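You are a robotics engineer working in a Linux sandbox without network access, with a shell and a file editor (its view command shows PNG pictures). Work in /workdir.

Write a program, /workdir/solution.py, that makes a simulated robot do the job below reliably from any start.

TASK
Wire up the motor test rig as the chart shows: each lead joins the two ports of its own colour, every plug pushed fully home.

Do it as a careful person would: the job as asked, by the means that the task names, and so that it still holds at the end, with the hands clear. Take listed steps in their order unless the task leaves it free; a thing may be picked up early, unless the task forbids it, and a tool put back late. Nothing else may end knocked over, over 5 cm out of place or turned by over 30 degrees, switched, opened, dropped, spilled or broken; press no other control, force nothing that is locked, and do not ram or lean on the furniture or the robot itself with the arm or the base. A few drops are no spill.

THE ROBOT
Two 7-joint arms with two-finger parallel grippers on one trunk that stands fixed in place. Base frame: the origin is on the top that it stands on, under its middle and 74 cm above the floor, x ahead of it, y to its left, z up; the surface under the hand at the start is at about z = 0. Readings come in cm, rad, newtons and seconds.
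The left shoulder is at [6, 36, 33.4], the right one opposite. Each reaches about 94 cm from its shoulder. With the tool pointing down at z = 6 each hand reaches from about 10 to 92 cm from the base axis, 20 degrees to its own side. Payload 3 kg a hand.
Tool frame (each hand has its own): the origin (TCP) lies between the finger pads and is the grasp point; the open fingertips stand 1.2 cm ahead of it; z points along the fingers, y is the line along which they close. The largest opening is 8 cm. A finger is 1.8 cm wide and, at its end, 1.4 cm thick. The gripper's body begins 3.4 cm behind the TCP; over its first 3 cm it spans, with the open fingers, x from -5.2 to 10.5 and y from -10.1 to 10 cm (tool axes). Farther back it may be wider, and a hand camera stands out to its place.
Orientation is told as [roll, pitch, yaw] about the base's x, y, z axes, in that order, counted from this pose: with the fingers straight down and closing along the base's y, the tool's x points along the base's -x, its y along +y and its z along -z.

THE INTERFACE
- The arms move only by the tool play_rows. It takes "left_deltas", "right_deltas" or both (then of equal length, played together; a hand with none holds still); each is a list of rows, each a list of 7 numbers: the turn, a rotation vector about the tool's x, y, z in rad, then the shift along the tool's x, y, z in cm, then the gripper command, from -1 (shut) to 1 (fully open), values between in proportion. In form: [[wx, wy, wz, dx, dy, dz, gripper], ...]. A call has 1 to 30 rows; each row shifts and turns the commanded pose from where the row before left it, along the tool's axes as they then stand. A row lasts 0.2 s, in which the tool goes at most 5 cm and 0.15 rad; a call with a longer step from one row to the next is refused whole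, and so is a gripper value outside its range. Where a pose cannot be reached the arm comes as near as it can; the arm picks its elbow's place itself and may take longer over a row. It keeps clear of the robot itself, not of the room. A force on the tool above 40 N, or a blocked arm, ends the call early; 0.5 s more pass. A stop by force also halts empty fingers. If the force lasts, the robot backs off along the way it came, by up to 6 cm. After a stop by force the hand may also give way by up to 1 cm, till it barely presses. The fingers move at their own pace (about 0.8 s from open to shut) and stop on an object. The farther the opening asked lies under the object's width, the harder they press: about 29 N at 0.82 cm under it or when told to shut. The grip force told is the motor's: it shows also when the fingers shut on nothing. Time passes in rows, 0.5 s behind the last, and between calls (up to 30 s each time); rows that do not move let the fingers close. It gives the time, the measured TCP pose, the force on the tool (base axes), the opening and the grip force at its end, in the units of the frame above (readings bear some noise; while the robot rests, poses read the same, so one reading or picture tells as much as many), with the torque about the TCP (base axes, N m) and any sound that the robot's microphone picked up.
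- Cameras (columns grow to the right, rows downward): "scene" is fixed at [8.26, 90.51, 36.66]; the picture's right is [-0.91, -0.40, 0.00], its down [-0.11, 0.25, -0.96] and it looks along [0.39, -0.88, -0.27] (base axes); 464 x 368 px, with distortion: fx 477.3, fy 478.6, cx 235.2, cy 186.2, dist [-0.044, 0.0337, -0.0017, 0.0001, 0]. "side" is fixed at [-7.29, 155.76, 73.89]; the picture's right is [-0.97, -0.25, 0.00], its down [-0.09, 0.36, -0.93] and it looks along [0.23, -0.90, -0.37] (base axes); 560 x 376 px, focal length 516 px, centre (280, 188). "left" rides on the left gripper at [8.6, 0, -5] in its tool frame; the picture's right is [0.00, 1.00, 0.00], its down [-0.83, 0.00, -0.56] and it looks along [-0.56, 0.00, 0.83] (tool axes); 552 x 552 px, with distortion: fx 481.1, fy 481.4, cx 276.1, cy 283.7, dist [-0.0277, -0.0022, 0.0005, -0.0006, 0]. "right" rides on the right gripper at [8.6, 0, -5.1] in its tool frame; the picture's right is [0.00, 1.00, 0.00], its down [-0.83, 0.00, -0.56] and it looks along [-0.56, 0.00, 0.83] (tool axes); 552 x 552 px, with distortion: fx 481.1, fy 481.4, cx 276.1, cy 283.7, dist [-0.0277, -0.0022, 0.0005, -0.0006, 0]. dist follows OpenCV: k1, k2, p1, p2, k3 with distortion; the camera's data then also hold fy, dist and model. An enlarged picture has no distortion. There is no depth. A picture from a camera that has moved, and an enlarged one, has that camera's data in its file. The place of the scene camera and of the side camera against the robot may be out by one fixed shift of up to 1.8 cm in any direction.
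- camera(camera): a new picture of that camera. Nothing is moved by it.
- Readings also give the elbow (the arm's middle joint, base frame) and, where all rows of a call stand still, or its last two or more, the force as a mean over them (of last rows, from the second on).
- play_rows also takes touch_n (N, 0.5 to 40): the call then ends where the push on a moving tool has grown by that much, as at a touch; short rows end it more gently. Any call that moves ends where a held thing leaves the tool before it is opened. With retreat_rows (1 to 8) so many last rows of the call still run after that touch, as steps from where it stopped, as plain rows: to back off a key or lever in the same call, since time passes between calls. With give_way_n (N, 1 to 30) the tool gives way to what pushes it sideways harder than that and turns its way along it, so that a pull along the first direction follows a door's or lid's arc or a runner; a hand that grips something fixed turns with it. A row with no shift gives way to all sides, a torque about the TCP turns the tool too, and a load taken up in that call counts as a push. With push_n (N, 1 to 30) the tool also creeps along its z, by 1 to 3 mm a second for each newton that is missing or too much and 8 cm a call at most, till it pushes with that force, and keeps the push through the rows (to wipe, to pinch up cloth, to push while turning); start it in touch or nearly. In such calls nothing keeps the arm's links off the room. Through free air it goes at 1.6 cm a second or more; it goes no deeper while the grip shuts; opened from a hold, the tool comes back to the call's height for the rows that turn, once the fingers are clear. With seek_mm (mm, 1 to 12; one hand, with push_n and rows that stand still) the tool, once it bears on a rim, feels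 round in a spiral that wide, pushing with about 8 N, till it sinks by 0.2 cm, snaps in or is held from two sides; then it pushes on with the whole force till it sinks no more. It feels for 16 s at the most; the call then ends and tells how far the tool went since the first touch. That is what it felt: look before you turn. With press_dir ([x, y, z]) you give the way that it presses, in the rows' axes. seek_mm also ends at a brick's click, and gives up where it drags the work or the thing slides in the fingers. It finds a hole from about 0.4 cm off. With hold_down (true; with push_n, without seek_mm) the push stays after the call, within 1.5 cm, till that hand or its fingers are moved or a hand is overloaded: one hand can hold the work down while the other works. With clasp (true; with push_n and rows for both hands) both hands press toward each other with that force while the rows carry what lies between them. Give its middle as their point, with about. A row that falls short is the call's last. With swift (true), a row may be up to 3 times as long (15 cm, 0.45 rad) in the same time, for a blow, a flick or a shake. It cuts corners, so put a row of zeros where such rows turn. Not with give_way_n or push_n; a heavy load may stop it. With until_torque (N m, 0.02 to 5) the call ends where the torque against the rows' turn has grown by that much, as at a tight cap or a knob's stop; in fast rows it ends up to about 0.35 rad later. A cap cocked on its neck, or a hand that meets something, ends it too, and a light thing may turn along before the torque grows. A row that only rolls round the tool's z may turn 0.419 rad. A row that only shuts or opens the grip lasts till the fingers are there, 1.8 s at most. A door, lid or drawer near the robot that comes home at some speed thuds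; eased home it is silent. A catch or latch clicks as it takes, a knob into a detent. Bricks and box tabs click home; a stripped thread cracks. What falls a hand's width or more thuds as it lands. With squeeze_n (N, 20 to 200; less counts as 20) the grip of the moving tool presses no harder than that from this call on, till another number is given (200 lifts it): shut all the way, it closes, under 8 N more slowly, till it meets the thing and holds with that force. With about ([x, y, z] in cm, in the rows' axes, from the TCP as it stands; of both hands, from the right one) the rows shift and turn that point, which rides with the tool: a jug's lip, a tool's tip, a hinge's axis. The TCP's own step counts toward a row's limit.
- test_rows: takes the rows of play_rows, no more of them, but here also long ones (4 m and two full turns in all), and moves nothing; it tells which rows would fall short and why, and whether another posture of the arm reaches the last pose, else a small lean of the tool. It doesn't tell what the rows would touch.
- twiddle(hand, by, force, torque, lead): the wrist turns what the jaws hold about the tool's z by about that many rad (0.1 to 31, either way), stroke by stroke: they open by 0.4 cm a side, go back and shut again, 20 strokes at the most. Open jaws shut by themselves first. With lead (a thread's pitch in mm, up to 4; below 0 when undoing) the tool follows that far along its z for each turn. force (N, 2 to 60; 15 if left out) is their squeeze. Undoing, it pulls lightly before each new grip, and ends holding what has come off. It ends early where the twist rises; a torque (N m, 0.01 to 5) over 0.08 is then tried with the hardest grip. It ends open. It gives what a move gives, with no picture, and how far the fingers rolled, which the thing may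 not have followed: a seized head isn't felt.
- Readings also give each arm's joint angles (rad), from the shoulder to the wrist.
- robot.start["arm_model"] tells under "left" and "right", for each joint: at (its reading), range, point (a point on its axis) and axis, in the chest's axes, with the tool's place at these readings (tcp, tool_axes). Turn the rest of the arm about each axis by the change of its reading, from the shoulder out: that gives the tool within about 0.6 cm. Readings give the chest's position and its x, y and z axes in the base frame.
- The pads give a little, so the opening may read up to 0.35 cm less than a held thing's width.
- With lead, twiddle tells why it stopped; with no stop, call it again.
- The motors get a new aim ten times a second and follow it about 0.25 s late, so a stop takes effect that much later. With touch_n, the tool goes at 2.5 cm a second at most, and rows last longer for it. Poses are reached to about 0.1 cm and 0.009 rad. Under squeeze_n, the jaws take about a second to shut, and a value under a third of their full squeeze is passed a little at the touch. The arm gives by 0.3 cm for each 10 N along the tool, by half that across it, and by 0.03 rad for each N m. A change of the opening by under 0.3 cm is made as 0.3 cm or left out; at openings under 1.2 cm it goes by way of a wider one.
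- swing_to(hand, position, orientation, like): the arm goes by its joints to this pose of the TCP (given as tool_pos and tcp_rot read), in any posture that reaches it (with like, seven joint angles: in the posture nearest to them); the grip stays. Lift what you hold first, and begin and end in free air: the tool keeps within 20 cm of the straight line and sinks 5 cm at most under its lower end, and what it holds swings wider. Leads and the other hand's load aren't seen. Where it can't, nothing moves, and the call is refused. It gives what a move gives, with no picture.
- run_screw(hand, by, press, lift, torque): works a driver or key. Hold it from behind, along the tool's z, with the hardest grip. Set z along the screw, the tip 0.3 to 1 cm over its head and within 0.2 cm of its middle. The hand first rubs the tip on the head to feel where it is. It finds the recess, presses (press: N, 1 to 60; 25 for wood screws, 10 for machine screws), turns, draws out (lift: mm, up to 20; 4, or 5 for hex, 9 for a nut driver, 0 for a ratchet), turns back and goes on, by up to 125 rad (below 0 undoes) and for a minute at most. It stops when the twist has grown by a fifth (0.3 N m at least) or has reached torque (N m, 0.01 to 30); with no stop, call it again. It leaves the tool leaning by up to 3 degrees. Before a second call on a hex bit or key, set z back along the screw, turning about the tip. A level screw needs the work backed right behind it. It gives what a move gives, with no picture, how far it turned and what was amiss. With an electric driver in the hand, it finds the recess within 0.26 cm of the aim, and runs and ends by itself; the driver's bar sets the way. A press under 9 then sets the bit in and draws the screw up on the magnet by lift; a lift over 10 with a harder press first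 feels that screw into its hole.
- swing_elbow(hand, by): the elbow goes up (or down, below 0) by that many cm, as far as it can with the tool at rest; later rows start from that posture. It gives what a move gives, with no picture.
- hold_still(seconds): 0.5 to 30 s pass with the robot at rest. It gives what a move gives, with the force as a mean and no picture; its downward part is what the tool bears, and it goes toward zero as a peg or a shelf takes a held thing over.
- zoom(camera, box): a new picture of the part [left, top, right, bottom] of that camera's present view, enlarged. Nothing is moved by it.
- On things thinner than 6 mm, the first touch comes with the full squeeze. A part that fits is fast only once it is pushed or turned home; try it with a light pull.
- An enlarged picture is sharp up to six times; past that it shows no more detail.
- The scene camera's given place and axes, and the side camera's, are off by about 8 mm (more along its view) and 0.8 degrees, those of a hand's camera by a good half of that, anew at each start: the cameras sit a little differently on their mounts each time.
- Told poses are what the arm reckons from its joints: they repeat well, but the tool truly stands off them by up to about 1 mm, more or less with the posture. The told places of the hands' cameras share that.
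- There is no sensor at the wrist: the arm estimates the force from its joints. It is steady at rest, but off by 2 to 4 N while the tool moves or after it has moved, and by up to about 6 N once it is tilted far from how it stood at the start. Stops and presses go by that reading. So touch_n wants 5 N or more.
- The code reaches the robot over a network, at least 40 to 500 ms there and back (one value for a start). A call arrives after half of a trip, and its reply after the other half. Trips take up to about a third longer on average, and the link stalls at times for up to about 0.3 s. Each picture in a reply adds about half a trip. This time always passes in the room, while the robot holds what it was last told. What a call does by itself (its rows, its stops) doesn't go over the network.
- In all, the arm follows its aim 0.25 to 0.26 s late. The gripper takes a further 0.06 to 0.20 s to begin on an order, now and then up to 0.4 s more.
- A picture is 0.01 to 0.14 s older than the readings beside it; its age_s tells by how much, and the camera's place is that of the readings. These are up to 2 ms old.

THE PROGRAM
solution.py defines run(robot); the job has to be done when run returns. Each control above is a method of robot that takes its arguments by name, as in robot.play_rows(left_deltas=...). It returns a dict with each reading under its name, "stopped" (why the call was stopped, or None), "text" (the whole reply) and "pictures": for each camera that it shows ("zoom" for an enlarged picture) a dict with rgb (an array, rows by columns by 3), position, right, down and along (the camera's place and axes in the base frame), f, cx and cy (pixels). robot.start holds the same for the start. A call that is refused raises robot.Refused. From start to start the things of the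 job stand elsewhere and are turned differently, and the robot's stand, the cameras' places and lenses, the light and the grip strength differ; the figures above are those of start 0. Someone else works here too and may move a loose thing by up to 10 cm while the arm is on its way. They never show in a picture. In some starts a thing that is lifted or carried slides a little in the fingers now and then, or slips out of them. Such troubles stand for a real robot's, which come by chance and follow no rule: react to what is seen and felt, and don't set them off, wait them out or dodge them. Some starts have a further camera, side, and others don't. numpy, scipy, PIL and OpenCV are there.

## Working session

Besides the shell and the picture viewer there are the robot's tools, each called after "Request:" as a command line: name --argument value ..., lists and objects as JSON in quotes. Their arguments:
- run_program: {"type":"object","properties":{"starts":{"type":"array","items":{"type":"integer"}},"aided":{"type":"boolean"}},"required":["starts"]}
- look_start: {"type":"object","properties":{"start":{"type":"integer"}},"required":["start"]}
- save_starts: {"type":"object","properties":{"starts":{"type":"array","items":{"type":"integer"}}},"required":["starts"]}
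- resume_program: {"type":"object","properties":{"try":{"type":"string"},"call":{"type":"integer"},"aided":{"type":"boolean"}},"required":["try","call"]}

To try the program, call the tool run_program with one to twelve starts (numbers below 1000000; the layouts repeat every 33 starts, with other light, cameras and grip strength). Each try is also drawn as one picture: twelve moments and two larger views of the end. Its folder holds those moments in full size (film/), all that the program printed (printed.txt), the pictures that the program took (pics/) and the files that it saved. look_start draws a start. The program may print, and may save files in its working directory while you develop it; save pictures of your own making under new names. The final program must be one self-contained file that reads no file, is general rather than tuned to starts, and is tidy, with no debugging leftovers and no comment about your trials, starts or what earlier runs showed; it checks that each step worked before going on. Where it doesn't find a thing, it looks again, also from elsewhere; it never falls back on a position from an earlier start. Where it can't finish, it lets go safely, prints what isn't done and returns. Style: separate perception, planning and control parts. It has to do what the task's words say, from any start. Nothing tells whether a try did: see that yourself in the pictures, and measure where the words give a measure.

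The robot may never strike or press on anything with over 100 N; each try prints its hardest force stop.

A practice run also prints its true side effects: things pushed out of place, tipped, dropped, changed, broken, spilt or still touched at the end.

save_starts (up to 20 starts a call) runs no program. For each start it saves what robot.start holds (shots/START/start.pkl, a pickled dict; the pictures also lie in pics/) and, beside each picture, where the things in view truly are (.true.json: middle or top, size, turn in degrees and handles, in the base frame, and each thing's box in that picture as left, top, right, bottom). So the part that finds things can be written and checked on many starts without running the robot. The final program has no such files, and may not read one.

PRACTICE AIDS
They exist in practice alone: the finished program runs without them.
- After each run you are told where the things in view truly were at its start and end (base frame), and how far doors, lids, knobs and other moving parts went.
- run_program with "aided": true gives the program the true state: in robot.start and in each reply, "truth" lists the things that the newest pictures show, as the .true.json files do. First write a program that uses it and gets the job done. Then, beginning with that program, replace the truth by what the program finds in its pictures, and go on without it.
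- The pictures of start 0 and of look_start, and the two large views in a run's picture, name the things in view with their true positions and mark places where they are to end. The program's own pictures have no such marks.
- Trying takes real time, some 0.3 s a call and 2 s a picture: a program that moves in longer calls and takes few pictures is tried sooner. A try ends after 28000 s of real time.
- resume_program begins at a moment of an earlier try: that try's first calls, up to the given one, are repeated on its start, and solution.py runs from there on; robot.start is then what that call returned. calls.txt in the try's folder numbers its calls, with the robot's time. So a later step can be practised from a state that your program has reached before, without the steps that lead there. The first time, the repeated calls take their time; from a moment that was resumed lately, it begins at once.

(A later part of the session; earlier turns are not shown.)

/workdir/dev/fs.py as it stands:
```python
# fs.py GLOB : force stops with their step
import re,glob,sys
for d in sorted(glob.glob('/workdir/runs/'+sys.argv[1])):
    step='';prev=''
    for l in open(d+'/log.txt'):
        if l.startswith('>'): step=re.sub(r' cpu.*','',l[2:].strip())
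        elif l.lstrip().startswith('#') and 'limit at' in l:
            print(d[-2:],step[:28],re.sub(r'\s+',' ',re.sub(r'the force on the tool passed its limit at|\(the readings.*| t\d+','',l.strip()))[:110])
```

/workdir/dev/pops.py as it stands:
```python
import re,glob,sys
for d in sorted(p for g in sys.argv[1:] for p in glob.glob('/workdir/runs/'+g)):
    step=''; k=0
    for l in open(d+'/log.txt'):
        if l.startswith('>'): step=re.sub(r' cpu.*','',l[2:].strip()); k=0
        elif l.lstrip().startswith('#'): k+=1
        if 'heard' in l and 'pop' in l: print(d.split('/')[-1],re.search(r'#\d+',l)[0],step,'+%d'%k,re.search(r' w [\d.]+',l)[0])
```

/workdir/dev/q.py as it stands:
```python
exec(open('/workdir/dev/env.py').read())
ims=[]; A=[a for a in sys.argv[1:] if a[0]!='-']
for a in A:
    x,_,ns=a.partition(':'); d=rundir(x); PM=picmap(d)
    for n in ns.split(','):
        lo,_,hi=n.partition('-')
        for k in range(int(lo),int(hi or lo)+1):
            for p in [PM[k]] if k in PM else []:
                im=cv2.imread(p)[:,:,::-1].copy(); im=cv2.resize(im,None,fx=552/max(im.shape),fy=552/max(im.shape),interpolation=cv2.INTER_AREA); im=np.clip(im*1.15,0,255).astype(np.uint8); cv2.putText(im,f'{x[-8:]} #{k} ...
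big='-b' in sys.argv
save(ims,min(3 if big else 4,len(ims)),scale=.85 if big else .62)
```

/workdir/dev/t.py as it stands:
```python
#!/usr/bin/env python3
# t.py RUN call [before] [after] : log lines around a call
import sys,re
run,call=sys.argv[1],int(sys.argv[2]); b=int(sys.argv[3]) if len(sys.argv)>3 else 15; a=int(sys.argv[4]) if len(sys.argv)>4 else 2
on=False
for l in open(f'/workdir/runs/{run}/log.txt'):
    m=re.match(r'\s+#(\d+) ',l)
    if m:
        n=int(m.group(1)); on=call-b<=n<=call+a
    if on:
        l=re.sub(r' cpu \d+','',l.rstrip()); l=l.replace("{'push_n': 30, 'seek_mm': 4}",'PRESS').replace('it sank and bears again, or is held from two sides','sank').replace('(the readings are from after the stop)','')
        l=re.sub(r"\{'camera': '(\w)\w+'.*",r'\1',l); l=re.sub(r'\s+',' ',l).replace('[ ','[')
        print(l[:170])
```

Request:
run_program --starts '[101,102,103,104,105,106,107,108,109,110,111,112]' --aided true

```text
start 101: the program ran to its end; ended at 2535 s after 1380 calls; force stops 3, the hardest at 45 N; side effects: none; picture: runs/085_start101/film.png
truly, at the start (base frame, cm): red lead middle [49.3, 29.7, 0.3]; red plug middle [44.3, 23.5, 0.6], turned 159.0 degrees; red plug middle [48.4, 21.8, 0.6], turned 159.0 degrees; black lead middle [32.0, 28.4, 0.3]; black plug middle [32.6, 20.4, 0.6], turned -158.0 degrees; black plug middle [36.7, 21.9, 0.6], turned -158.0 degrees; blue lead middle [40.9, -22.2, 0.3]; yellow lead middle [31.9, -27.1, 0.3]; yellow plug middle [32.7, -19.2, 0.6], turned 160.0 degrees; yellow plug middle [36.8, -20.8, 0.6], turned 160.0 degrees; orange lead middle [8.2, -18.5, 0.3]; white lead middle [24.3, 33.9, 0.3]; white plug middle [20.3, 27.3, 0.6], turned -144.0 degrees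; white plug middle [24.5, 26.2, 0.6], turned -178.0 degrees; wiring chart middle [58.2, -3.8, 13.3], turned -88.0 degrees; scrap tray middle [43.5, 46.5, 1.1], turned -90.0 degrees
truly, at the end (base frame, cm): red lead middle [34.9, 11.0, 9.6]; red plug middle [29.2, 13.1, 4.0], turned -119.0 degrees; red plug middle [36.2, 6.9, 3.7], turned 62.0 degrees; black lead middle [34.0, 10.5, 6.4]; black plug middle [39.8, 6.9, 3.7], turned 33.0 degrees; black plug middle [29.2, 15.5, 4.0], turned 17.0 degrees; blue lead middle [41.0, -1.7, 5.5]; blue plug middle [40.5, 0.3, 3.7], turned 25.0 degrees; blue plug middle [40.5, -5.6, 3.7], turned -165.0 degrees; yellow lead middle [40.7, -2.6, 7.9]; yellow plug middle [37.7, 0.3, 3.7], turned 90.0 degrees; yellow plug middle [37.7, -5.6, 3.7], turned -59.0 degrees; orange lead middle [32.7, -3.6, 5.2]; orange plug middle [34.9, 0.3, 3.7], turned 166.0 degrees; orange plug middle [34.9, -5.6, 3.7], turned 45.0 degrees; white lead middle [29.4, 2.4, 5.6]
12 [] #308 orange: right arm was stopped (stopped (right hand): force o / #331 yellow: a plug is out of its port again / #331 yellow: a plug is out of its port again / #344 yellow: something is in fingers' way / #388 yellow: grasp missed / #433 yellow: left hand did not get there (stopped in row 2 (left  / #466 blue: a plug is out of its port again / #466 blue: a plug is out of its port again / #478 blue: something is in fingers' way / #826 white: NG / #1301 yellow: plug does not look home

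start 102: the program ran to its end; ended at 2072 s after 1149 calls; force stops 0; side effects: none; picture: runs/085_start102/film.png
truly, at the start (base frame, cm): red lead middle [41.1, 31.3, 0.3]; red plug middle [39.1, 23.6, 0.6], turned -176.0 degrees; red plug middle [43.5, 23.8, 0.6], turned -176.0 degrees; black lead middle [33.2, 30.3, 0.3]; black plug middle [31.4, 22.5, 0.6], turned -175.0 degrees; black plug middle [35.8, 22.8, 0.6], turned -174.0 degrees; blue lead middle [41.5, -28.4, 0.3]; blue plug middle [39.9, -20.6, 0.6], turned 178.0 degrees; blue plug middle [44.3, -20.9, 0.6], turned 177.0 degrees; yellow lead middle [33.5, -26.2, 0.3]; yellow plug middle [31.2, -18.6, 0.6], turned -177.0 degrees; yellow plug middle [35.6, -18.5, 0.6], turned -177.0 degrees; orange lead middle [20.8, -21.4, 0.3]; orange plug middle [21.1, -13.4, 0.6], turned 163.0 degrees; orange plug middle [25.3, -14.8, 0.6], turned 163.0 degrees; white lead middle [25.7, 34.6, 0.3]
truly, at the end (base frame, cm): red lead middle [34.6, 9.1, 9.2]; red plug middle [29.2, 13.1, 4.0], turned -89.0 degrees; red plug middle [36.2, 6.9, 3.7], turned 44.0 degrees; black lead middle [33.2, 9.4, 8.0]; black plug middle [39.8, 6.9, 3.7], turned 137.0 degrees; black plug middle [29.2, 15.5, 4.0], turned 19.0 degrees; blue lead middle [44.1, -1.6, 8.0]; blue plug middle [40.5, -5.6, 3.7], turned -47.0 degrees; blue plug middle [40.5, 0.3, 3.7], turned 135.0 degrees; yellow lead middle [39.2, -0.1, 6.4]; yellow plug middle [37.7, -5.6, 3.8], turned -47.0 degrees; yellow plug middle [37.7, 0.3, 3.7], turned 89.0 degrees; orange lead middle [38.3, -1.6, 8.1]; orange plug middle [34.9, -5.6, 3.7], turned -59.0 degrees; orange plug middle [34.9, 0.3, 3.7], turned 102.0 degrees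; white lead middle [30.3, 1.9, 4.4]
12 [] #171 yellow: left hand did not get there (stopped in row 4 (left  / #605 white: plug sits badly in fingers / #727 white: no loose plug was found

start 103: the program ran to its end; ended at 2117 s after 1057 calls; force stops 0; side effects: none; picture: runs/085_start103/film.png
truly, at the start (base frame, cm): red lead middle [39.4, 29.4, 0.3]; red plug middle [40.5, 21.6, 0.6], turned -153.0 degrees; red plug middle [44.6, 23.4, 0.6], turned -153.0 degrees; black lead middle [31.4, 32.9, 0.3]; black plug middle [29.5, 25.1, 0.6], turned -176.0 degrees; black plug middle [33.9, 25.3, 0.6], turned -175.0 degrees; blue lead middle [55.3, -20.6, 0.3]; blue plug middle [50.1, -14.4, 0.6], turned -154.0 degrees; blue plug middle [54.1, -12.6, 0.6], turned -154.0 degrees; yellow lead middle [39.1, -27.3, 0.3]; yellow plug middle [33.7, -21.5, 0.6], turned -152.0 degrees; yellow plug middle [37.6, -19.5, 0.6], turned -152.0 degrees; orange lead middle [22.4, -19.0, 0.3]; orange plug middle [18.3, -12.2, 0.6], turned -163.0 degrees; orange plug middle [22.6, -11.1, 0.6], turned -163.0 degrees; white lead middle [18.7, 20.8, 0.3]
truly, at the end (base frame, cm): red lead middle [34.5, 12.0, 9.0]; red plug middle [29.2, 13.1, 4.0], turned 116.0 degrees; red plug middle [36.2, 6.9, 3.7], turned 108.0 degrees; black lead middle [35.0, 11.9, 9.6]; black plug middle [39.8, 6.9, 3.7], turned -28.0 degrees; black plug middle [29.2, 15.5, 4.0], turned 134.0 degrees; blue lead middle [43.4, -1.4, 8.8]; blue plug middle [40.5, -5.6, 3.7], turned 12.0 degrees; blue plug middle [40.5, 0.3, 3.7], turned -180.0 degrees; yellow lead middle [40.4, -1.4, 8.6]; yellow plug middle [37.7, -5.6, 3.7], turned -3.0 degrees; yellow plug middle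 [37.7, 0.3, 3.7], turned 166.0 degrees; orange lead middle [35.8, -0.6, 6.2]; orange plug middle [34.9, -5.6, 3.7], turned 60.0 degrees; orange plug middle [34.9, 0.3, 3.7], turned 178.0 degrees; white lead middle [28.2, 5.8, 7.1]
12 [] #555 white: plug did not snap in

start 104: the program ran to its end; ended at 4577 s after 2870 calls; force stops 4, the hardest at 44 N; side effects: none; picture: runs/085_start104/film.png
truly, at the start (base frame, cm): red lead middle [40.8, 29.5, 0.3]; red plug middle [40.0, 21.6, 0.6], turned -167.0 degrees; red plug middle [44.4, 22.4, 0.6], turned -167.0 degrees; black lead middle [33.8, 30.1, 0.3]; black plug middle [31.2, 22.5, 0.6], turned 179.0 degrees; black plug middle [35.6, 22.3, 0.6], turned 180.0 degrees; blue lead middle [43.0, -29.9, 0.3]; blue plug middle [39.7, -22.6, 0.6], turned -169.0 degrees; blue plug middle [44.0, -22.0, 0.6], turned -170.0 degrees; yellow lead middle [22.6, -19.9, 0.3]; yellow plug middle [18.4, -12.9, 0.6], turned -174.0 degrees; yellow plug middle [22.8, -12.9, 0.6], turned -177.0 degrees; orange lead middle [20.5, -32.0, 0.3]; orange plug middle [20.1, -24.1, 0.6], turned 170.0 degrees; orange plug middle [24.4, -25.1, 0.6], turned -178.0 degrees; white lead middle [24.6, 18.2, 0.3]
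truly, at the end (base frame, cm): red lead middle [38.9, 7.1, 4.0]; red plug middle [39.8, 15.5, 0.6], turned 37.0 degrees; red plug middle [36.2, 1.9, 3.7], turned 172.0 degrees; black lead middle [32.9, 6.1, 5.9]; black plug middle [39.8, 1.9, 3.7], turned 17.0 degrees; black plug middle [29.2, 10.5, 4.0], turned -141.0 degrees; blue lead middle [43.7, -6.5, 9.1]; blue plug middle [40.5, -10.6, 3.7], turned -91.0 degrees; blue plug middle [40.5, -4.7, 3.7], turned 142.0 degrees; yellow lead middle [38.7, -4.7, 6.0]; yellow plug middle [37.7, -10.6, 3.7], turned 1.0 degrees; yellow plug middle [37.7, -4.7, 3.7], turned 135.0 degrees; orange lead middle [37.4, -6.9, 7.4]; orange plug middle [34.9, -10.6, 3.7], turned -2.0 degrees; orange plug middle [34.9, -4.7, 3.7], turned 162.0 degrees; white lead middle [32.0, -1.2, 6.7]
11 ['red'] #715 red: NG / #803 red: a plug is out of its port again / #835 red: left arm was stopped (stopped (left hand): held thing l / #892 red: NG / #910 white: a plug is out of its port again / #936 white: NG / #955 white: a plug is out of its port again / #977 white: no loose plug was found / #1021 white: no loose plug was found / #1232 white: no loose plug was found / #1291 white: no loose plug was found / #1380 white: no loose plug was found / #1430 white: plug is not where it was seen / #1477 white: a plug stands 0.11 cm high / #1577 red: something is in fingers' way / #1632 red: grasp missed /

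start 105: the program ran to its end; ended at 2301 s after 1613 calls; force stops 2, the hardest at 40 N; side effects: none; picture: runs/085_start105/film.png
truly, at the start (base frame, cm): red lead middle [39.9, 30.4, 0.3]; red plug middle [34.0, 25.1, 0.6], turned 150.0 degrees; red plug middle [37.8, 22.8, 0.6], turned 150.0 degrees; black lead middle [21.2, 28.3, 0.3]; black plug middle [21.3, 20.3, 0.6], turned -162.0 degrees; black plug middle [25.5, 21.5, 0.6], turned -161.0 degrees; blue lead middle [31.5, -24.9, 0.3]; blue plug middle [28.8, -17.3, 0.6], turned -174.0 degrees; blue plug middle [33.2, -17.1, 0.6], turned -175.0 degrees; yellow lead middle [23.3, -22.3, 0.3]; yellow plug middle [19.9, -15.1, 0.6], turned -169.0 degrees; yellow plug middle [24.3, -14.4, 0.6], turned -169.0 degrees; orange lead middle [6.9, -20.8, 0.3]; orange plug middle [2.9, -13.9, 0.6], turned -164.0 degrees; orange plug middle [7.2, -12.8, 0.6], turned -164.0 degrees; white lead middle [4.4, 17.4, 0.3]
truly, at the end (base frame, cm): red lead middle [22.4, 9.0, 9.4]; red plug middle [19.2, 13.1, 4.0], turned 123.0 degrees; red plug middle [26.2, 6.9, 3.7], turned 165.0 degrees; black lead middle [23.0, 11.9, 5.5]; black plug middle [19.2, 15.5, 4.0], turned 120.0 degrees; black plug middle [29.8, 6.9, 3.7], turned -133.0 degrees; blue lead middle [34.0, -1.4, 8.0]; blue plug middle [30.5, -5.6, 3.7], turned -104.0 degrees; blue plug middle [30.5, 0.3, 3.7], turned 132.0 degrees; yellow lead middle [30.5, -2.0, 9.9]; yellow plug middle [27.7, -5.6, 3.7], turned -76.0 degrees; yellow plug middle [27.7, 0.3, 3.7], turned 165.0 degrees; orange lead middle [23.5, -1.3, 6.9]; orange plug middle [24.9, -5.6, 3.7], turned -120.0 degrees; orange plug middle [24.9, 0.3,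 3.7], turned -164.0 degrees; white lead middle [18.8, 3.0, 5.8]
12 [] #286 orange: NG / #449 white: NG / #497 white: there is no way to lay lead down / #627 white: NG / #677 white: NG / #817 black: plug is not where it was seen / #863 black: plug is not where it was seen / #1053 black: a plug stands 0.35 cm high / #1057 black: something is in fingers' way / #1091 white: NG / #1115 black: a plug stands 0.39 cm high / #1155 white: something is in fingers' way / #1193 red: a plug is out of its port again / #1341 red: no loose plug was found / #1408 red: grasp missed / #1550 black: a plug stands 0.10 cm high

start 106: the program ran to its end; ended at 1682 s after 907 calls; force stops 0; side effects: none; picture: runs/085_start106/film.png
truly, at the start (base frame, cm): red lead middle [50.6, 29.6, 0.3]; red plug middle [47.3, 22.4, 0.6], turned 174.0 degrees; red plug middle [51.7, 21.8, 0.6], turned 174.0 degrees; black lead middle [37.5, 31.8, 0.3]; black plug middle [34.3, 24.5, 0.6], turned 173.0 degrees; black plug middle [38.6, 23.9, 0.6], turned 174.0 degrees; blue lead middle [45.0, -23.1, 0.3]; blue plug middle [44.1, -15.1, 0.6], turned -156.0 degrees; yellow lead middle [33.3, -23.1, 0.3]; yellow plug middle [30.1, -15.8, 0.6], turned -170.0 degrees; yellow plug middle [34.4, -15.2, 0.6], turned -170.0 degrees; orange lead middle [18.4, -15.7, 0.3]; orange plug middle [19.2, -7.8, 0.6], turned 160.0 degrees; orange plug middle [23.3, -9.4, 0.6], turned 160.0 degrees; white lead middle [19.6, 20.2, 0.3]; white plug middle [16.3, 13.2, 0.6], turned -138.0 degrees
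truly, at the end (base frame, cm): red lead middle [33.7, 12.7, 5.6]; red plug middle [29.2, 13.1, 4.0], turned 150.0 degrees; red plug middle [36.2, 6.9, 3.7], turned 150.0 degrees; black lead middle [33.4, 11.0, 9.2]; black plug middle [39.8, 6.9, 3.7], turned 16.0 degrees; black plug middle [29.2, 15.5, 4.0], turned 150.0 degrees; blue lead middle [43.9, -2.0, 7.7]; blue plug middle [40.5, -5.6, 3.7], turned -90.0 degrees; blue plug middle [40.5, 0.3, 3.7], turned 75.0 degrees; yellow lead middle [40.7, -1.6, 8.3]; yellow plug middle [37.7, -5.6, 3.7], turned 14.0 degrees; yellow plug middle [37.7, 0.3, 3.7], turned -179.0 degrees; orange lead middle [37.9, -1.1, 8.4]; orange plug middle [34.9, -5.6, 3.7], turned -1.0 degrees; orange plug middle [34.9, 0.3, 3.7], turned 180.0 degrees; white lead middle [32.2, 3.7, 6.3]
12 []

start 107: the program ran to its end; ended at 1361 s after 852 calls; force stops 0; side effects: none; picture: runs/085_start107/film.png
truly, at the start (base frame, cm): red lead middle [44.4, 34.8, 0.3]; red plug middle [40.0, 28.1, 0.6], turned 165.0 degrees; red plug middle [44.2, 26.8, 0.6], turned 165.0 degrees; black lead middle [32.8, 34.2, 0.3]; black plug middle [31.6, 26.3, 0.6], turned -171.0 degrees; black plug middle [36.0, 26.9, 0.6], turned -170.0 degrees; blue lead middle [50.8, -24.6, 0.3]; blue plug middle [44.7, -19.3, 0.6], turned -144.0 degrees; blue plug middle [48.4, -16.9, 0.6], turned -145.0 degrees; yellow lead middle [35.7, -29.1, 0.3]; yellow plug middle [31.1, -22.6, 0.6], turned -159.0 degrees; yellow plug middle [35.3, -21.1, 0.6], turned -159.0 degrees; orange lead middle [23.7, -19.5, 0.3]; orange plug middle [17.4, -14.5, 0.6], turned -143.0 degrees; orange plug middle [21.0, -12.0, 0.6], turned -143.0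 degrees; white lead middle [25.6, 26.9, 0.3]
truly, at the end (base frame, cm): red lead middle [34.4, 11.7, 8.7]; red plug middle [29.2, 13.1, 4.0], turned -111.0 degrees; red plug middle [36.2, 6.9, 3.7], turned 136.0 degrees; black lead middle [36.0, 12.9, 7.9]; black plug middle [39.8, 6.9, 3.7], turned 3.0 degrees; black plug middle [29.2, 15.5, 4.0], turned 97.0 degrees; blue lead middle [42.8, -0.9, 8.8]; blue plug middle [40.5, -5.6, 3.7], turned -46.0 degrees; blue plug middle [40.5, 0.3, 3.7], turned 150.0 degrees; yellow lead middle [36.7, -0.2, 5.9]; yellow plug middle [37.7, -5.6, 3.7], turned 2.0 degrees; yellow plug middle [37.7, 0.3, 3.7], turned -149.0 degrees; orange lead middle [37.2, -1.7, 9.9]; orange plug middle [34.9, -5.6, 3.7], turned -2.0 degrees; orange plug middle [34.9, 0.3, 3.7], turned 165.0 degrees; white lead middle [31.7, 0.9, 5.9]
12 [] #260 yellow: plug does not look home

start 108: the program ran to its end; ended at 1774 s after 978 calls; force stops 1, the hardest at 40 N; side effects: none; picture: runs/085_start108/film.png
truly, at the start (base frame, cm): red lead middle [45.2, 30.4, 0.3]; red plug middle [40.6, 24.0, 0.6], turned 163.0 degrees; red plug middle [44.7, 22.5, 0.6], turned 163.0 degrees; black lead middle [33.8, 32.9, 0.3]; black plug middle [30.5, 25.6, 0.6], turned 173.0 degrees; black plug middle [34.8, 25.0, 0.6], turned 174.0 degrees; blue lead middle [41.8, -29.0, 0.3]; blue plug middle [42.9, -21.6, 0.6], turned 156.0 degrees; blue plug middle [45.2, -21.8, 0.6], turned 171.0 degrees; yellow lead middle [34.9, -26.1, 0.3]; yellow plug middle [32.1, -18.4, 0.6], turned -170.0 degrees; yellow plug middle [36.6, -18.6, 0.6], turned -174.0 degrees; orange lead middle [20.7, -20.9, 0.3]; orange plug middle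 [16.7, -14.0, 0.6], turned -165.0 degrees; orange plug middle [21.0, -12.9, 0.6], turned -165.0 degrees; white lead middle [18.2, 20.9, 0.3]
truly, at the end (base frame, cm): red lead middle [34.4, 11.7, 6.7]; red plug middle [29.2, 13.1, 4.0], turned -118.0 degrees; red plug middle [36.2, 6.9, 3.7], turned 152.0 degrees; black lead middle [35.0, 12.2, 10.4]; black plug middle [29.2, 15.5, 4.0], turned 152.0 degrees; black plug middle [39.8, 6.9, 3.7], turned 60.0 degrees; blue lead middle [41.4, -3.0, 8.7]; blue plug middle [40.5, -5.6, 3.7], turned -103.0 degrees; blue plug middle [40.5, 0.3, 3.7], turned 28.0 degrees; yellow lead middle [41.0, -1.1, 7.8]; yellow plug middle [37.7, -5.6, 3.7], turned -59.0 degrees; yellow plug middle [37.7, 0.3, 3.7], turned 135.0 degrees; orange lead middle [37.6, -2.5, 9.0]; orange plug middle [34.9, 0.3, 3.7], turned -121.0 degrees; orange plug middle [34.9, -5.6, 3.7], turned 179.0 degrees; white lead middle [29.4, 0.9, 9.0]
12 [] #65 blue: something is in fingers' way / #108 blue: something is in fingers' way / #169 blue: NG

start 109: the program ran to its end; ended at 1456 s after 845 calls; force stops 0; side effects: none; picture: runs/085_start109/film.png
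truly, at the start (base frame, cm): red lead middle [38.1, 34.6, 0.3]; red plug middle [40.5, 27.0, 0.6], turned -144.0 degrees; red plug middle [44.2, 29.5, 0.6], turned -145.0 degrees; black lead middle [19.1, 22.2, 0.3]; black plug middle [19.7, 14.2, 0.6], turned -158.0 degrees; black plug middle [23.8, 15.7, 0.6], turned -158.0 degrees; blue lead middle [42.5, -26.6, 0.3]; blue plug middle [40.7, -18.8, 0.6], turned 180.0 degrees; blue plug middle [45.1, -19.0, 0.6], turned 179.0 degrees; yellow lead middle [34.0, -24.4, 0.3]; yellow plug middle [30.5, -17.2, 0.6], turned -168.0 degrees; yellow plug middle [34.8, -16.4, 0.6], turned -168.0 degrees; orange lead middle [13.9, -19.7, 0.3]; orange plug middle [14.5, -11.8, 0.6], turned 162.0 degrees; orange plug middle [18.6, -13.3, 0.6], turned 162.0 degrees; white lead middle [35.2, 27.8, 0.3]
truly, at the end (base frame, cm): red lead middle [32.4, 8.4, 8.6]; red plug middle [29.2, 13.1, 4.0], turned 165.0 degrees; red plug middle [36.2, 6.9, 3.7], turned -132.0 degrees; black lead middle [35.4, 12.8, 10.0]; black plug middle [29.2, 15.5, 4.0], turned 148.0 degrees; black plug middle [39.8, 6.9, 3.7], turned 125.0 degrees; blue lead middle [40.6, -0.4, 6.1]; blue plug middle [40.5, -5.6, 3.7], turned -30.0 degrees; blue plug middle [40.5, 0.3, 3.7], turned 127.0 degrees; yellow lead middle [40.0, -0.2, 8.0]; yellow plug middle [37.7, -5.6, 3.7], turned 0.0 degrees; yellow plug middle [37.7, 0.3, 3.7], turned 180.0 degrees; orange lead middle [37.4, -3.6, 9.4]; orange plug middle [34.9, 0.3, 3.7], turned -166.0 degrees; orange plug middle [34.9, -5.6, 3.7], turned 75.0 degrees; white lead middle [31.3, 0.8, 9.0]
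12 [] #466 white: something is in fingers' way

start 110: the program ran to its end; ended at 1965 s after 1271 calls; force stops 0; side effects: none; picture: runs/085_start110/film.png
truly, at the start (base frame, cm): red lead middle [43.9, 33.7, 0.3]; red plug middle [42.1, 25.9, 0.6], turned -175.0 degrees; red plug middle [46.5, 26.1, 0.6], turned -175.0 degrees; black lead middle [33.4, 31.4, 0.3]; black plug middle [30.4, 24.1, 0.6], turned 175.0 degrees; black plug middle [34.7, 23.6, 0.6], turned 176.0 degrees; blue lead middle [44.9, -23.5, 0.3]; blue plug middle [39.6, -17.6, 0.6], turned -152.0 degrees; blue plug middle [43.5, -15.7, 0.6], turned -153.0 degrees; yellow lead middle [30.2, -24.3, 0.3]; yellow plug middle [30.9, -16.4, 0.6], turned 160.0 degrees; yellow plug middle [35.0, -18.0, 0.6], turned 160.0 degrees; orange lead middle [16.2, -17.0, 0.3]; orange plug middle [14.9, -9.1, 0.6], turned 176.0 degrees; orange plug middle [19.2, -9.6, 0.6], turned 176.0 degrees; white lead middle [17.9, 19.7, 0.3]
truly, at the end (base frame, cm): red lead middle [35.1, 12.1, 7.0]; red plug middle [29.2, 13.1, 4.0], turned -89.0 degrees; red plug middle [36.2, 6.9, 3.7], turned -7.0 degrees; black lead middle [35.6, 12.4, 7.1]; black plug middle [29.2, 15.5, 4.0], turned -76.0 degrees; black plug middle [39.8, 6.9, 3.7], turned 150.0 degrees; blue lead middle [39.9, -0.8, 5.7]; blue plug middle [40.5, -5.6, 3.7], turned -91.0 degrees; blue plug middle [40.5, 0.3, 3.7], turned -179.0 degrees; yellow lead middle [38.4, -5.3, 9.6]; yellow plug middle [37.7, 0.3, 3.7], turned 120.0 degrees; yellow plug middle [37.7, -5.6, 3.7], turned 77.0 degrees; orange lead middle [36.2, -5.4, 8.8]; orange plug middle [34.9, 0.3, 3.7], turned -167.0 degrees; orange plug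 middle [34.9, -5.6, 3.7], turned 79.0 degrees; white lead middle [29.5, 1.6, 5.0]
12 [] #124 blue: NG / #162 blue: right arm was stopped (stopped in row 20 (right hand): / #214 blue: grasp missed / #262 blue: grasp missed / #1012 white: a plug is out of its port again / #1119 white: no loose plug was found

start 111: the program ran to its end; ended at 1835 s after 1204 calls; force stops 0; side effects: none; picture: runs/085_start111/film.png
truly, at the start (base frame, cm): red lead middle [41.2, 33.6, 0.3]; red plug middle [40.0, 25.7, 0.6], turned -171.0 degrees; red plug middle [44.3, 26.3, 0.6], turned -171.0 degrees; black lead middle [35.8, 28.8, 0.3]; black plug middle [31.4, 22.1, 0.6], turned 165.0 degrees; black plug middle [35.6, 20.8, 0.6], turned 165.0 degrees; blue lead middle [40.9, -24.8, 0.3]; blue plug middle [39.2, -16.9, 0.6], turned 179.0 degrees; blue plug middle [43.6, -17.2, 0.6], turned 178.0 degrees; yellow lead middle [32.5, -26.0, 0.3]; yellow plug middle [31.3, -18.1, 0.6], turned 175.0 degrees; yellow plug middle [35.6, -18.6, 0.6], turned 175.0 degrees; orange lead middle [19.7, -16.9, 0.3]; orange plug middle [19.5, -9.0, 0.6], turned 167.0 degrees; orange plug middle [23.7, -10.1, 0.6], turned 167.0 degrees; white lead middle [14.8, 18.1, 0.3]
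truly, at the end (base frame, cm): red lead middle [34.7, 11.1, 7.8]; red plug middle [29.2, 13.1, 4.0], turned -91.0 degrees; red plug middle [36.2, 6.9, 3.7], turned 77.0 degrees; black lead middle [33.8, 10.1, 9.2]; black plug middle [29.2, 15.5, 4.0], turned 157.0 degrees; black plug middle [39.8, 6.9, 3.7], turned -44.0 degrees; blue lead middle [43.9, -2.6, 9.2]; blue plug middle [40.5, -5.6, 3.7], turned -46.0 degrees; blue plug middle [40.5, 0.3, 3.7], turned 122.0 degrees; yellow lead middle [39.1, -0.2, 6.4]; yellow plug middle [37.7, -5.6, 3.7], turned -50.0 degrees; yellow plug middle [37.7, 0.3, 3.7], turned 78.0 degrees; orange lead middle [36.3, -2.8, 10.9]; orange plug middle [34.9, -5.6, 3.7], turned -89.0 degrees; orange plug middle [34.9, 0.3, 3.7], turned 166.0 degrees; white lead middle [31.1, 5.7, 5.6]
12 [] #328 orange: left hand did not get there (stopped in row 6 (left  / #573 white: plug did not snap in / #770 white: right hand did not get there (stopped in row 2 (right

start 112: the program ran to its end; ended at 2537 s after 1704 calls; force stops 3, the hardest at 56 N; side effects: none; picture: runs/085_start112/film.png
truly, at the start (base frame, cm): red lead middle [43.9, 34.7, 0.3]; red plug middle [39.3, 28.2, 0.6], turned 163.0 degrees; red plug middle [43.4, 26.8, 0.6], turned 162.0 degrees; black lead middle [34.6, 28.2, 0.3]; black plug middle [32.5, 20.5, 0.6], turned -178.0 degrees; black plug middle [36.9, 20.6, 0.6], turned -177.0 degrees; blue lead middle [42.8, -29.5, 0.3]; blue plug middle [40.3, -22.0, 0.6], turned -176.0 degrees; blue plug middle [44.8, -21.8, 0.6], turned 95.0 degrees; yellow lead middle [43.6, -23.2, 0.3]; yellow plug middle [45.5, -15.5, 0.6], turned -176.0 degrees; orange lead middle [25.0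, -26.3, 0.3]; orange plug middle [21.2, -19.3, 0.6], turned -166.0 degrees; orange plug middle [25.5, -18.4, 0.6], turned -166.0 degrees; white lead middle [11.1, 18.6, 0.3]; wiring chart middle [58.9, 15.0, 13.3], turned -84.0 degrees
truly, at the end (base frame, cm): red lead middle [33.7, 10.9, 9.7]; red plug middle [29.2, 13.1, 4.0], turned -167.0 degrees; red plug middle [36.2, 6.9, 3.7], turned -165.0 degrees; black lead middle [73.1, -23.4, -4.0]; blue lead middle [43.8, -2.1, 8.9]; blue plug middle [40.5, -5.6, 3.7], turned -46.0 degrees; blue plug middle [40.5, 0.3, 3.7], turned 122.0 degrees; yellow lead middle [40.9, -2.8, 7.6]; yellow plug middle [37.7, 0.3, 3.7], turned -123.0 degrees; yellow plug middle [37.7, -5.6, 3.7], turned 151.0 degrees; orange lead middle [37.9, -1.7, 8.1]; orange plug middle [34.9, 0.3, 3.7], turned -139.0 degrees; orange plug middle [34.9, -5.6, 3.7], turned -179.0 degrees; white lead middle [30.2, 0.7, 7.0]; white plug middle [27.4, 3.3, 3.4], turned -93.0 degrees; white plug middle [32.9, 3.6, 3.9], turned -92.0 degrees
10 ['black'] #796 black: right arm was stopped (stopped (right hand): force on / #801 right arm was stopped (stopped (right hand): force on tool p / #826 red: a plug is out of its port again / #826 red: a plug is out of its port again / #976 black: NG / #995 red: a plug is out of its port again / #1015 red: something is in fingers' way / #1042 red: a plug is out of its port again / #1302 black: a plug stands 0.36 cm high / #1320 black: plug does not look home / #1371 black: a plug stands 0.27 cm high / #1392 black: plug sits badly in fingers / #1438 black: NG / #1457 black: a plug is out of its port again
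```

```bash
cd /workdir; for k in 104 112; do echo == $k; awk '/^   #[0-9]+/{n=$1} /^TROUBLE/{print n, $0}' runs/085_start$k/log.txt | sed 's/TROUBLE //; s/the //g' | cut -c1-130; done; python3 dev/pops.py '085_*' | cut -c1-120 | head -50; python3 dev/fs.py '085_*' | cut -c1-200 | head -20
```

```text
== 104
#715 red lead: no plug can be taken where it lies
#803 red lead: a plug is out of its port again
#835 red lead: left arm was stopped (stopped (left hand): held thing left tool; commanded pose is now measured one)
#892 red lead: no plug can be taken where it lies
#910 white lead: a plug is out of its port again
#936 white lead: no plug can be taken where it lies
#955 white lead: a plug is out of its port again
#977 white lead: no loose plug was found
#1021 white lead: no loose plug was found
#1232 white lead: no loose plug was found
#1291 white lead: no loose plug was found
#1380 white lead: no loose plug was found
#1430 white lead: plug is not where it was seen
#1477 white lead: a plug stands 0.11 cm high
#1577 red lead: something is in fingers' way
#1632 red lead: grasp missed
#1707 red lead: no plug can be taken where it lies
#1770 red lead: plug sits badly in fingers
#1800 black lead: a plug is out of its port again
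#1840 red lead: plug sits badly in fingers
#1909 black lead: no plug can be taken where it lies
#2046 red lead: grasp missed
#2131 red lead: no loose plug was found
#2147 white lead: a plug is out of its port again
#2147 white lead: a plug is out of its port again
#2242 white lead: no plug can be taken where it lies
#2451 red lead: no plug can be taken where it lies
#2469 white lead: a plug is out of its port again
#2515 white lead: no loose plug was found
#2803 red lead: a plug stands 0.23 cm high
#2821 red lead: plug does not look home
#2870 red lead: a plug is out of its port again
== 112
#796 black lead: right arm was stopped (stopped (right hand): force on tool passed its limit at 50 N (readings are from after stop
#801 right arm was stopped (stopped (right hand): force on tool passed its limit at 56 N (readings are from after stop); commanded
#826 red lead: a plug is out of its port again
#826 red lead: a plug is out of its port again
#976 black lead: no plug can be taken where it lies
#995 red lead: a plug is out of its port again
#1015 red lead: something is in fingers' way
#1042 red lead: a plug is out of its port again
#1302 black lead: a plug stands 0.36 cm high
#1320 black lead: plug does not look home
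#1371 black lead: a plug stands 0.27 cm high
#1392 black lead: plug sits badly in fingers
#1438 black lead: no plug can be taken where it lies
#1457 black lead: a plug is out of its port again
#1493 black lead: no loose plug was found
#1541 black lead: no loose plug was found
#1587 black lead: no loose plug was found
#1633 black lead: no loose plug was found
085_start101 #308 regrip right . +13  w 6.04
085_start101 #437 set_down left +1  w 0.22
085_start102 #659 grasp_standing white>9 +8  w 1.05
085_start104 #786 leave_plug right red>7 +10  w 6.04
085_start104 #879 pinch_up red>10 . . +6  w 0.3
085_start104 #1350 grasp_standing white>9 +6  w 1.08
085_start104 #1775 set_down left +2  w 1.01
085_start104 #2110 grasp_standing red>7 +8  w 1.04
085_start104 #2111 grasp_standing red>7 +9  w 1.06
085_start104 #2487 grasp_standing white>8 +7  w 1.04
085_start104 #2489 lay_down left white>8 . +1  w 1.04
085_start104 #2818 leave_plug right red>10 +8  w 5.53
085_start105 #1121 grasp_standing black>11 . +6  w 1.07
085_start105 #1125 measure_hold right . +3  w 1.07
085_start105 #1321 grasp_standing red>10 +9  w 1.1
085_start110 #1084 grasp_standing white>8 +8  w 1.04
085_start110 #1086 lay_down right white>8 . +1  w 1.04
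085_start112 #801 set_down right +2  w 0.99
085_start112 #805 set_down right +6  w 5.55
085_start112 #954 grasp_standing black>11 +8  w 1.03
085_start112 #973 leave_plug right black>11 +8  w 5.55
085_start112 #1013 pinch_up red>10 . . +7  w 3.53
085_start112 #1377 grasp_standing black>11 . +6  w 1.06
085_start112 #1437 set_down right +12  w 6.04
01 regrip right . #308 swin r [38.1 -4.95 16.3 ] [ -2 -6 -142] w 6.04 F [ 2. -0. 2.] 45 N 
01 pinch_up yellow>1 . . #433 play l [43.27 -0.02 2.3 ] [ 0 15 0] w 0.22 F [ 2. -1. 1.] 40 N 
01 pinch_up white>8 . . #813 play l [28.1 -8.78 1.79] [ 0 0 -41] w 1.71 F [ 2. -2. 2.] 40 N 
04 choose_pick red>7 #747 play l [19.1 8.67 1.48] [ 0 20 139] w 2.03 F [2. 3. 2.] {'touch_n': 12} 40 N 
04 leave_plug right red>7 #784 play r [34.84 -0.47 15.46] [-3 -3 73] w 5.55 F [-1. 3. -6.] 44 N 
04 choose_pick red>10 #1631 play r [ 30.13 -14.58 2.81] [ -9 -1 126] w 0.0 F [-1. -3. 8.] 40 N 
04 pinch_up black>11 . . #1895 play l [43.94 15.06 1.36] [ 0 0 15] w 0.38 F [2. 0. 2.] 40 N 
05 pinch_up orange>2 . . #273 play l [ 8.01 -16. 1.33] [ 0 0 -80] w 2.96 F [-1. 1. 1.] 40 N 
05 pinch_up white>8 . . #613 play l [10.92 -9.37 1.3 ] [ 0 0 149] w 3.25 F [-0. 1. 3.] {'touch_n': 12} 40 N 
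08 choose_pick white>8 #590 play r [20.29 -4.64 1.38] [ 0 11 1] w 1.03 F [ 0. 1. -1.] 40 N 
12 choose_pick white>8 #508 play r [23.11 -4.84 1.52] [ 0 26 -156] w 1.03 F [1. 1. 1.] 40 N 
12 hand_over right black>6 #796 swin r [29.74 4.46 12.03] [ 40 -19 93] w 0.99 F [ 6. 17. -18.] 50 N 
12 set_down right #801 swin r [25.71 6.14 10.98] [34 -9 94] w 0.99 F [ 1. 3. -0.] 56 N 
```

```bash
cd /workdir && python3 dev/t.py 085_start112 796 24 16 | cut -c1-190; echo ......; python3 dev/t.py 085_start112 1437 62 4 | cut -c1-190
```

```text
 #772 t1292 play r [29.25 15.55 9.02] [0 2 45] w 5.51 F [-1. 2. -0.]
 #773 t1295 play r [27.37 13.6 18.11] [0 2 45] w 5.51 F [0. 2. 0.]
 #774 t1296 play r [27.38 13.61 18.11] [0 2 45] w 6.0 F [0. 2. 0.]
 #775 t1298 swin r [44.27 -19.54 37.34] [-1 3 72] w 6.0 F [-0. 2. -0.]
 #776 t1300 swin r [36.95 -37.09 44.05] [0 0 90] w 6.0 F [2. 2. -0.]
> connect black>6
> pick_up black>6
> choose_pick black>6
 #777 t1302 play l [37.01 36.93 44.01] [0 0 -90] w 7.98 F [-1. -0. -1.]
 #778 t1304 swin l [37.74 30.91 32.11] [-13 17 -36] w 7.98 F [-1. 1. 2.]
 #779 t1306 swin l [35.59 27.45 25.04] [0 34 0] w 7.98 F [0. 1. 2.]
 #780 camera l
 #781 zoom l
 #782 t1309 swin l [38.43 27.87 20.92] [-18 11 -63] w 7.98 F [0. -0. 1.]
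 #783 t1311 swin l [40.61 27.66 18.18] [-7 -3 -122] w 7.98 F [-1. -1. -0.]
 #784 t1313 swin l [41.66 27.05 17.14] [0 0 -162] w 7.98 F [-1. 0. 0.]
 #785 zoom l
 fit 66 rest black [35.84 25.63 0.88] slope -15 moved [0.39 -0.02 0.13] [-0.26 0.03] roll 0 fit 0.86 | err [-0.06 0.13 0.08] 76
 #786 t1316 swin l [37. 36.97 44.06] [0 0 -90] w 7.98 F [0. -0. -1.]
 #787 t1317 play r [37. -37.05 44.03] [0 0 90] w 3.53 F [0. 2. 0.]
 #788 t1320 swin r [35.66 3.11 20.33] [28 -4 -142] w 3.53 F [0. 2. -1.]
 #789 t1322 swin r [34.86 26.25 6.55] [8 3 -72] w 3.53 F [-1. 1. 2.]
 #790 zoom r
 fit 67 near black [35.93 25.71 0.86] slope -15 moved [-0. 0.11 0.06] [0.01 -0. ] roll 0 fit [0.84] | err [0.03 0.21 0.06] 76
 #791 t1323 play r [35.28 26.62 2.95] [8 3 -72] w 2.01 F [-1. 1. 1.]
 #792 t1325 play r [35.55 26.7 1.63] [8 3 -72] w 2.01 F [-0. 1. 0.] {'touch_n': 12}
 #793 t1326 play r [35.58 26.7 1.63] [8 3 -72] w 0.99 F [0. 1. 0.]
 #794 t1328 play r [33.48 24.48 9.14] [8 3 -72] w 0.99 F [-0. 1. -0.]
> hand_over right black>6
 #795 t1331 swin r [32.76 13.62 13.17] [3 -23 -168] w 0.99 F [-1. 2. -0.]
 #796 t1333 swin r [29.74 4.46 12.03] [40 -19 93] w 0.99 F [6. 17. -18.] the force on the tool passed its limit at 50 N 
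TROUBLE black lead: the right arm was stopped (stopped (right hand): the force on the tool passed its limit at 50 N ; the commanded pose is now the measured one)
 SNAP recover
 #797 camera r
 #798 camera l
 #799 zoom s
> recover
> set_down left
> set_down right
 #800 t1335 play r [29.56 6.02 12.32] [41 -20 94] w 0.99 F [4. 5. -6.]
 #801 t1337 swin r [25.71 6.14 10.98] [34 -9 94] w 0.99 F [1. 3. -0.] the force on the tool passed its limit at 56 N heard: pop
TROUBLE the right arm was stopped (stopped (right hand): the force on the tool passed its limit at 56 N ; the commanded pose is now the measured one)
 #802 t1338 play r [25.8 6.16 10.93] [34 -9 94] w 1.67 F [0. 3. -2.]
 #803 t1340 play r [27.11 5.94 12.53] [34 -9 94] w 1.6 F [2. 7. -7.]
 #804 t1342 play r [27.53 6.16 12. ] [33 -8 92] w 5.28 F [11. 14. -15.]
 #805 t1344 play r [31.9 4.91 20.56] [35 -10 96] w 5.55 F [-1. 0. -1.] heard: pop
 #806 t1346 play r [31.9 4.91 20.54] [35 -10 96] w 6.04 F [-1. 0. -1.]
 #807 t1348 swin r [36.96 -37.01 44.02] [0 0 90] w 6.04 F [2. 2. -0.]
> check_ports
> watch_ports .
 #808 t1350 swin l [36.97 16.83 30.84] [0 1 -59] w 7.98 F [-0. -0. 1.]
 #809 t1352 swin l [29.4 7.66 22.76] [0 2 -40] w 7.98 F [1. 0. 1.]
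 #810 zoom l
 port 0 [-0. 1.4 0.14] [np.float64(0.0)]
 #811 zoom l
 port 3 [-0.01 1.5 0.14] [np.float64(0.0)]
 #812 zoom l
 port 1 [0.01 1.5 0.18] [np.float64(0.0)]
......
 #1375 t2129 play r [29.21 15.76 5.59] [0 0 120] w 1.75 F [-0. 2. 3.] {'touch_n': 12}
 #1376 t2130 play r [29.26 15.74 5.63] [0 0 120] w 1.06 F [-0. 1. 2.]
 #1377 t2133 play r [29.19 15.73 7.98] [0 0 120] w 1.06 F [-1. 1. -0.] heard: pop
> push_pin_home right black>11 . True
 #1378 t2134 play r [29.22 15.61 9.3 ] [0 0 120] w 1.06 F [-1. 1. -1.]
> measure_hold right .
 #1379 zoom r
 fit 98 hold black tip [0.07 0.01 3.97] tilt [1. 0.] abs 0 moved [0.02 -0.01 0.22] [0.02 0.01] roll 0 fit 0.74
 #1380 zoom r
 disc [-0.01 -0.12 0. ]
 #1381 t2140 play r [29.26 15.69 7.35] [0 -1 120] w 0.95 F [-0. -1. 1.]
 #1382 t2153 play r [29.43 15.44 6.33] [0 0 121] w 1.03 F [-3. 0. 1.] {'push_n': 10, 'seek_mm': 4} sank
> twist_home right
 #1383 t2156 play r [29.43 15.77 4.5 ] [0 0 121] w 1.03 F [-3. -2. 24.] {'push_n': 24, 'give_way_n': 2}
 #1384 t2158 play r [29.51 15.79 4.47] [0 0 121] w 1.03 F [-3. -3. 26.] {'push_n': 25}
 #1385 t2161 play r [29.53 15.8 4.46] [0 1 121] w 1.03 F [-4. -3. 24.] {'push_n': 25}
> grip_anew right .
 #1386 t2163 play r [29.54 15.68 4.62] [1 -1 121] w 1.03 F [1. 0. 5.] {'push_n': 5, 'give_way_n': 2}
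 #1387 t2164 play r [29.36 15.55 4.6 ] [1 -1 121] w 1.03 F [2. 1. 5.]
 #1388 t2166 play r [29.68 15.76 4.61] [1 -1 121] w 1.03 F [-4. -1. 7.]
 #1389 t2167 play r [29.63 15.72 4.63] [1 -1 121] w 1.03 F [1. 0. 7.]
 caught False
 #1390 t2170 play r [29.57 15.62 4.63] [1 -1 121] w 1.03 F [-0. 1. 5.] {'push_n': 5, 'give_way_n': 2}
 #1391 t2171 play r [29.16 15.64 9.2 ] [0 -1 120] w 1.03 F [0. -1. -2.]
> measure_hold right . .
 #1392 zoom r
 fit 99 hold black tip [-0.7 0.02 4.37] tilt [-13. 0.] abs 0 moved [-0.12 0.02 0.47] [-0.25 0. ] roll 0 fit 0.5
TROUBLE black lead: the plug sits badly in the fingers
 SNAP recover
 #1393 camera r
 #1394 camera l
 #1395 zoom s
> recover
> set_down left
> set_down right
 #1396 t2173 play r [31.25 13.99 9.19] [0 -1 120] w 1.03 F [-3. 2. 1.]
 #1397 t2175 swin r [37.41 20.77 10.43] [0 0 120] w 1.03 F [-1. 2. -1.]
 #1398 t2176 play r [37.27 21.81 6.48] [0 0 120] w 1.03 F [0. 0. -1.]
 #1399 t2178 play r [37.18 22.76 4.49] [0 0 120] w 1.03 F [-1. -2. 1.] {'touch_n': 8}
 #1400 t2180 play r [37.17 22.76 4.49] [0 0 120] w 1.71 F [-1. 1. 0.]
 #1401 t2181 play r [37.14 22.77 6.64] [0 0 120] w 1.71 F [-1. 1. -1.]
 #1402 t2182 play r [37.13 22.79 6.64] [0 0 120] w 5.51 F [-1. 1. -1.]
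 #1403 t2185 play r [38.71 20.21 15.6 ] [0 0 120] w 5.51 F [-1. 2. -0.]
 #1404 t2186 play r [38.71 20.22 15.6 ] [0 0 120] w 6.0 F [-1. 2. -0.]
 set down at [37.21 22.19 6.27]
 #1405 t2189 swin r [45.07 -28.84 41.87] [0 6 95] w 6.0 F [-2. 1. -1.]
 #1406 t2190 swin r [36.98 -37.03 44.03] [0 0 90] w 6.0 F [-2. 2. -1.]
> wire_leads
> connect black>11
> pick_up black>11
> choose_pick black>11
 #1407 t2192 swin l [41.72 27.77 32.8 ] [-14 17 -35] w 8.02 F [0. -1. 2.]
 #1408 t2194 swin l [41.55 22.2 25.01] [0 34 0] w 8.02 F [-0. -1. 2.]
 #1409 camera l
 #1410 zoom l
 #1411 zoom l
 #1412 t2198 swin l [41.82 25.04 19.01] [-11 6 -67] w 8.02 F [-1. -1. 1.]
 #1413 t2200 swin l [40.87 25.73 17.12] [0 0 -107] w 8.02 F [0. -0. 1.]
 #1414 zoom l
 fit 100 rest black [38.95 20.15 0.37] slope -16 moved [-0.11 0.01 -0.03] [-0.27 -0. ] roll 0 fit 0.45 | err [-2.25 0.95 -1.03] 116
 #1415 t2201 swin l [44.37 24.04 17.12] [0 0 -125] w 8.02 F [-1. 0. 1.]
 #1416 zoom l
 fit 101 rest black [41.13 19.27 1.38] slope 26 moved [0.72 -0.13 -0.14] [0.43 -0.06] roll 0 fit 0.79 | err [-0.07 0.07 -0.02] 116
 no useful pick; picks: 0 state 2
> rearrange black>11 .
> pinch_up black>11 . .
 #1417 t2206 swin l [37. 37.06 44.02] [0 0 -90] w 8.02 F [1. -1. 0.]
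 #1418 t2207 play r [36.97 -37.03 44.02] [0 0 90] w 3.53 F [-2. 1. 0.]
 #1419 t2210 swin r [39.27 -2.83 34.21] [65 -6 178] w 3.53 F [-2. 1. -2.]
 #1420 t2212 swin r [39.8 16.44 12.81] [23 8 155] w 3.53 F [-3. 2. 0.]
 #1421 t2213 swin r [39.72 20.16 4.67] [0 0 118] w 3.53 F [-1. 0. 1.]
 #1422 t2214 play r [39.7 20.14 3.03] [0 0 118] w 3.23 F [-2. 1. 0.]
 #1423 t2216 play r [39.71 20.14 1.77] [0 0 118] w 3.19 F [1. 3. 2.] {'touch_n': 12}
 #1424 t2217 play r [39.71 20.11 1.69] [0 0 118] w 1.03 F [-0. 0. 2.]
 #1425 t2219 play r [39.85 17.15 10.57] [0 0 118] w 1.03 F [-0. 0. -0.]
> set_down right
 #1426 t2221 play r [40.03 14.55 10.51] [0 0 118] w 1.03 F [-1. 1. -2.]
 #1427 t2223 swin r [37.92 15.95 10.7 ] [8 -3 -173] w 1.03 F [-0. 0. 0.]
 #1428 t2225 swin r [36.5 17.2 9.78] [3 -7 -130] w 1.03 F [-0. 0. 0.]
 #1429 t2227 swin r [35.11 19.15 7.66] [0 0 -90] w 1.03 F [-0. 1. 1.]
 #1430 t2228 play r [34.68 20.09 3.81] [0 0 -90] w 1.03 F [-2. 0. 1.]
 #1431 t2230 play r [34.46 20.98 1.67] [0 -1 -90] w 1.03 F [1. -3. 3.] {'touch_n': 8}
 #1432 t2232 play r [34.48 20.82 1.7 ] [0 -1 -90] w 1.75 F [1. -1. 0.] heard: thud
 #1433 t2233 play r [34.39 21.06 3.83] [0 0 -90] w 1.71 F [0. 0. 0.]
 #1434 t2235 play r [34.4 21.06 3.84] [0 0 -90] w 5.51 F [-0. 1. -0.]
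 #1435 t2237 play r [34.37 20.95 12.69] [0 0 -90] w 5.55 F [-2. -2. -3.]
 #1436 t2238 play r [34.4 21.02 12.72] [0 0 -90] w 6.04 F [-2. -1. -4.]
 set down at [34.58 20.5 3.5 ]
 #1437 t2241 swin r [44.82 -30.09 40.57] [8 10 125] w 6.04 F [-1. 2. -1.] heard: pop, thud
 #1438 t2242 swin r [36.98 -37.02 43.99] [0 0 90] w 6.04 F [-1. 2. 1.]
TROUBLE black lead: no plug can be taken where it lies
> recover
> set_down left
> set_down right
> check_ports
> watch_ports .
 #1439 t2245 swin l [37.01 16.96 30.85] [0 1 -59] w 8.02 F [-1. -2. -0.]
 #1440 t2246 swin l [29.4 7.65 22.8 ] [0 2 -40] w 8.02 F [1. -0. 1.]
 #1441 zoom l
 port 0 [-0.03 1.4 0.14] [np.float64(0.0)]
```

```bash
cd /workdir && python3 dev/q.py 085_start112:791-799 | cut -c1-200
```

```text
(no output)
```

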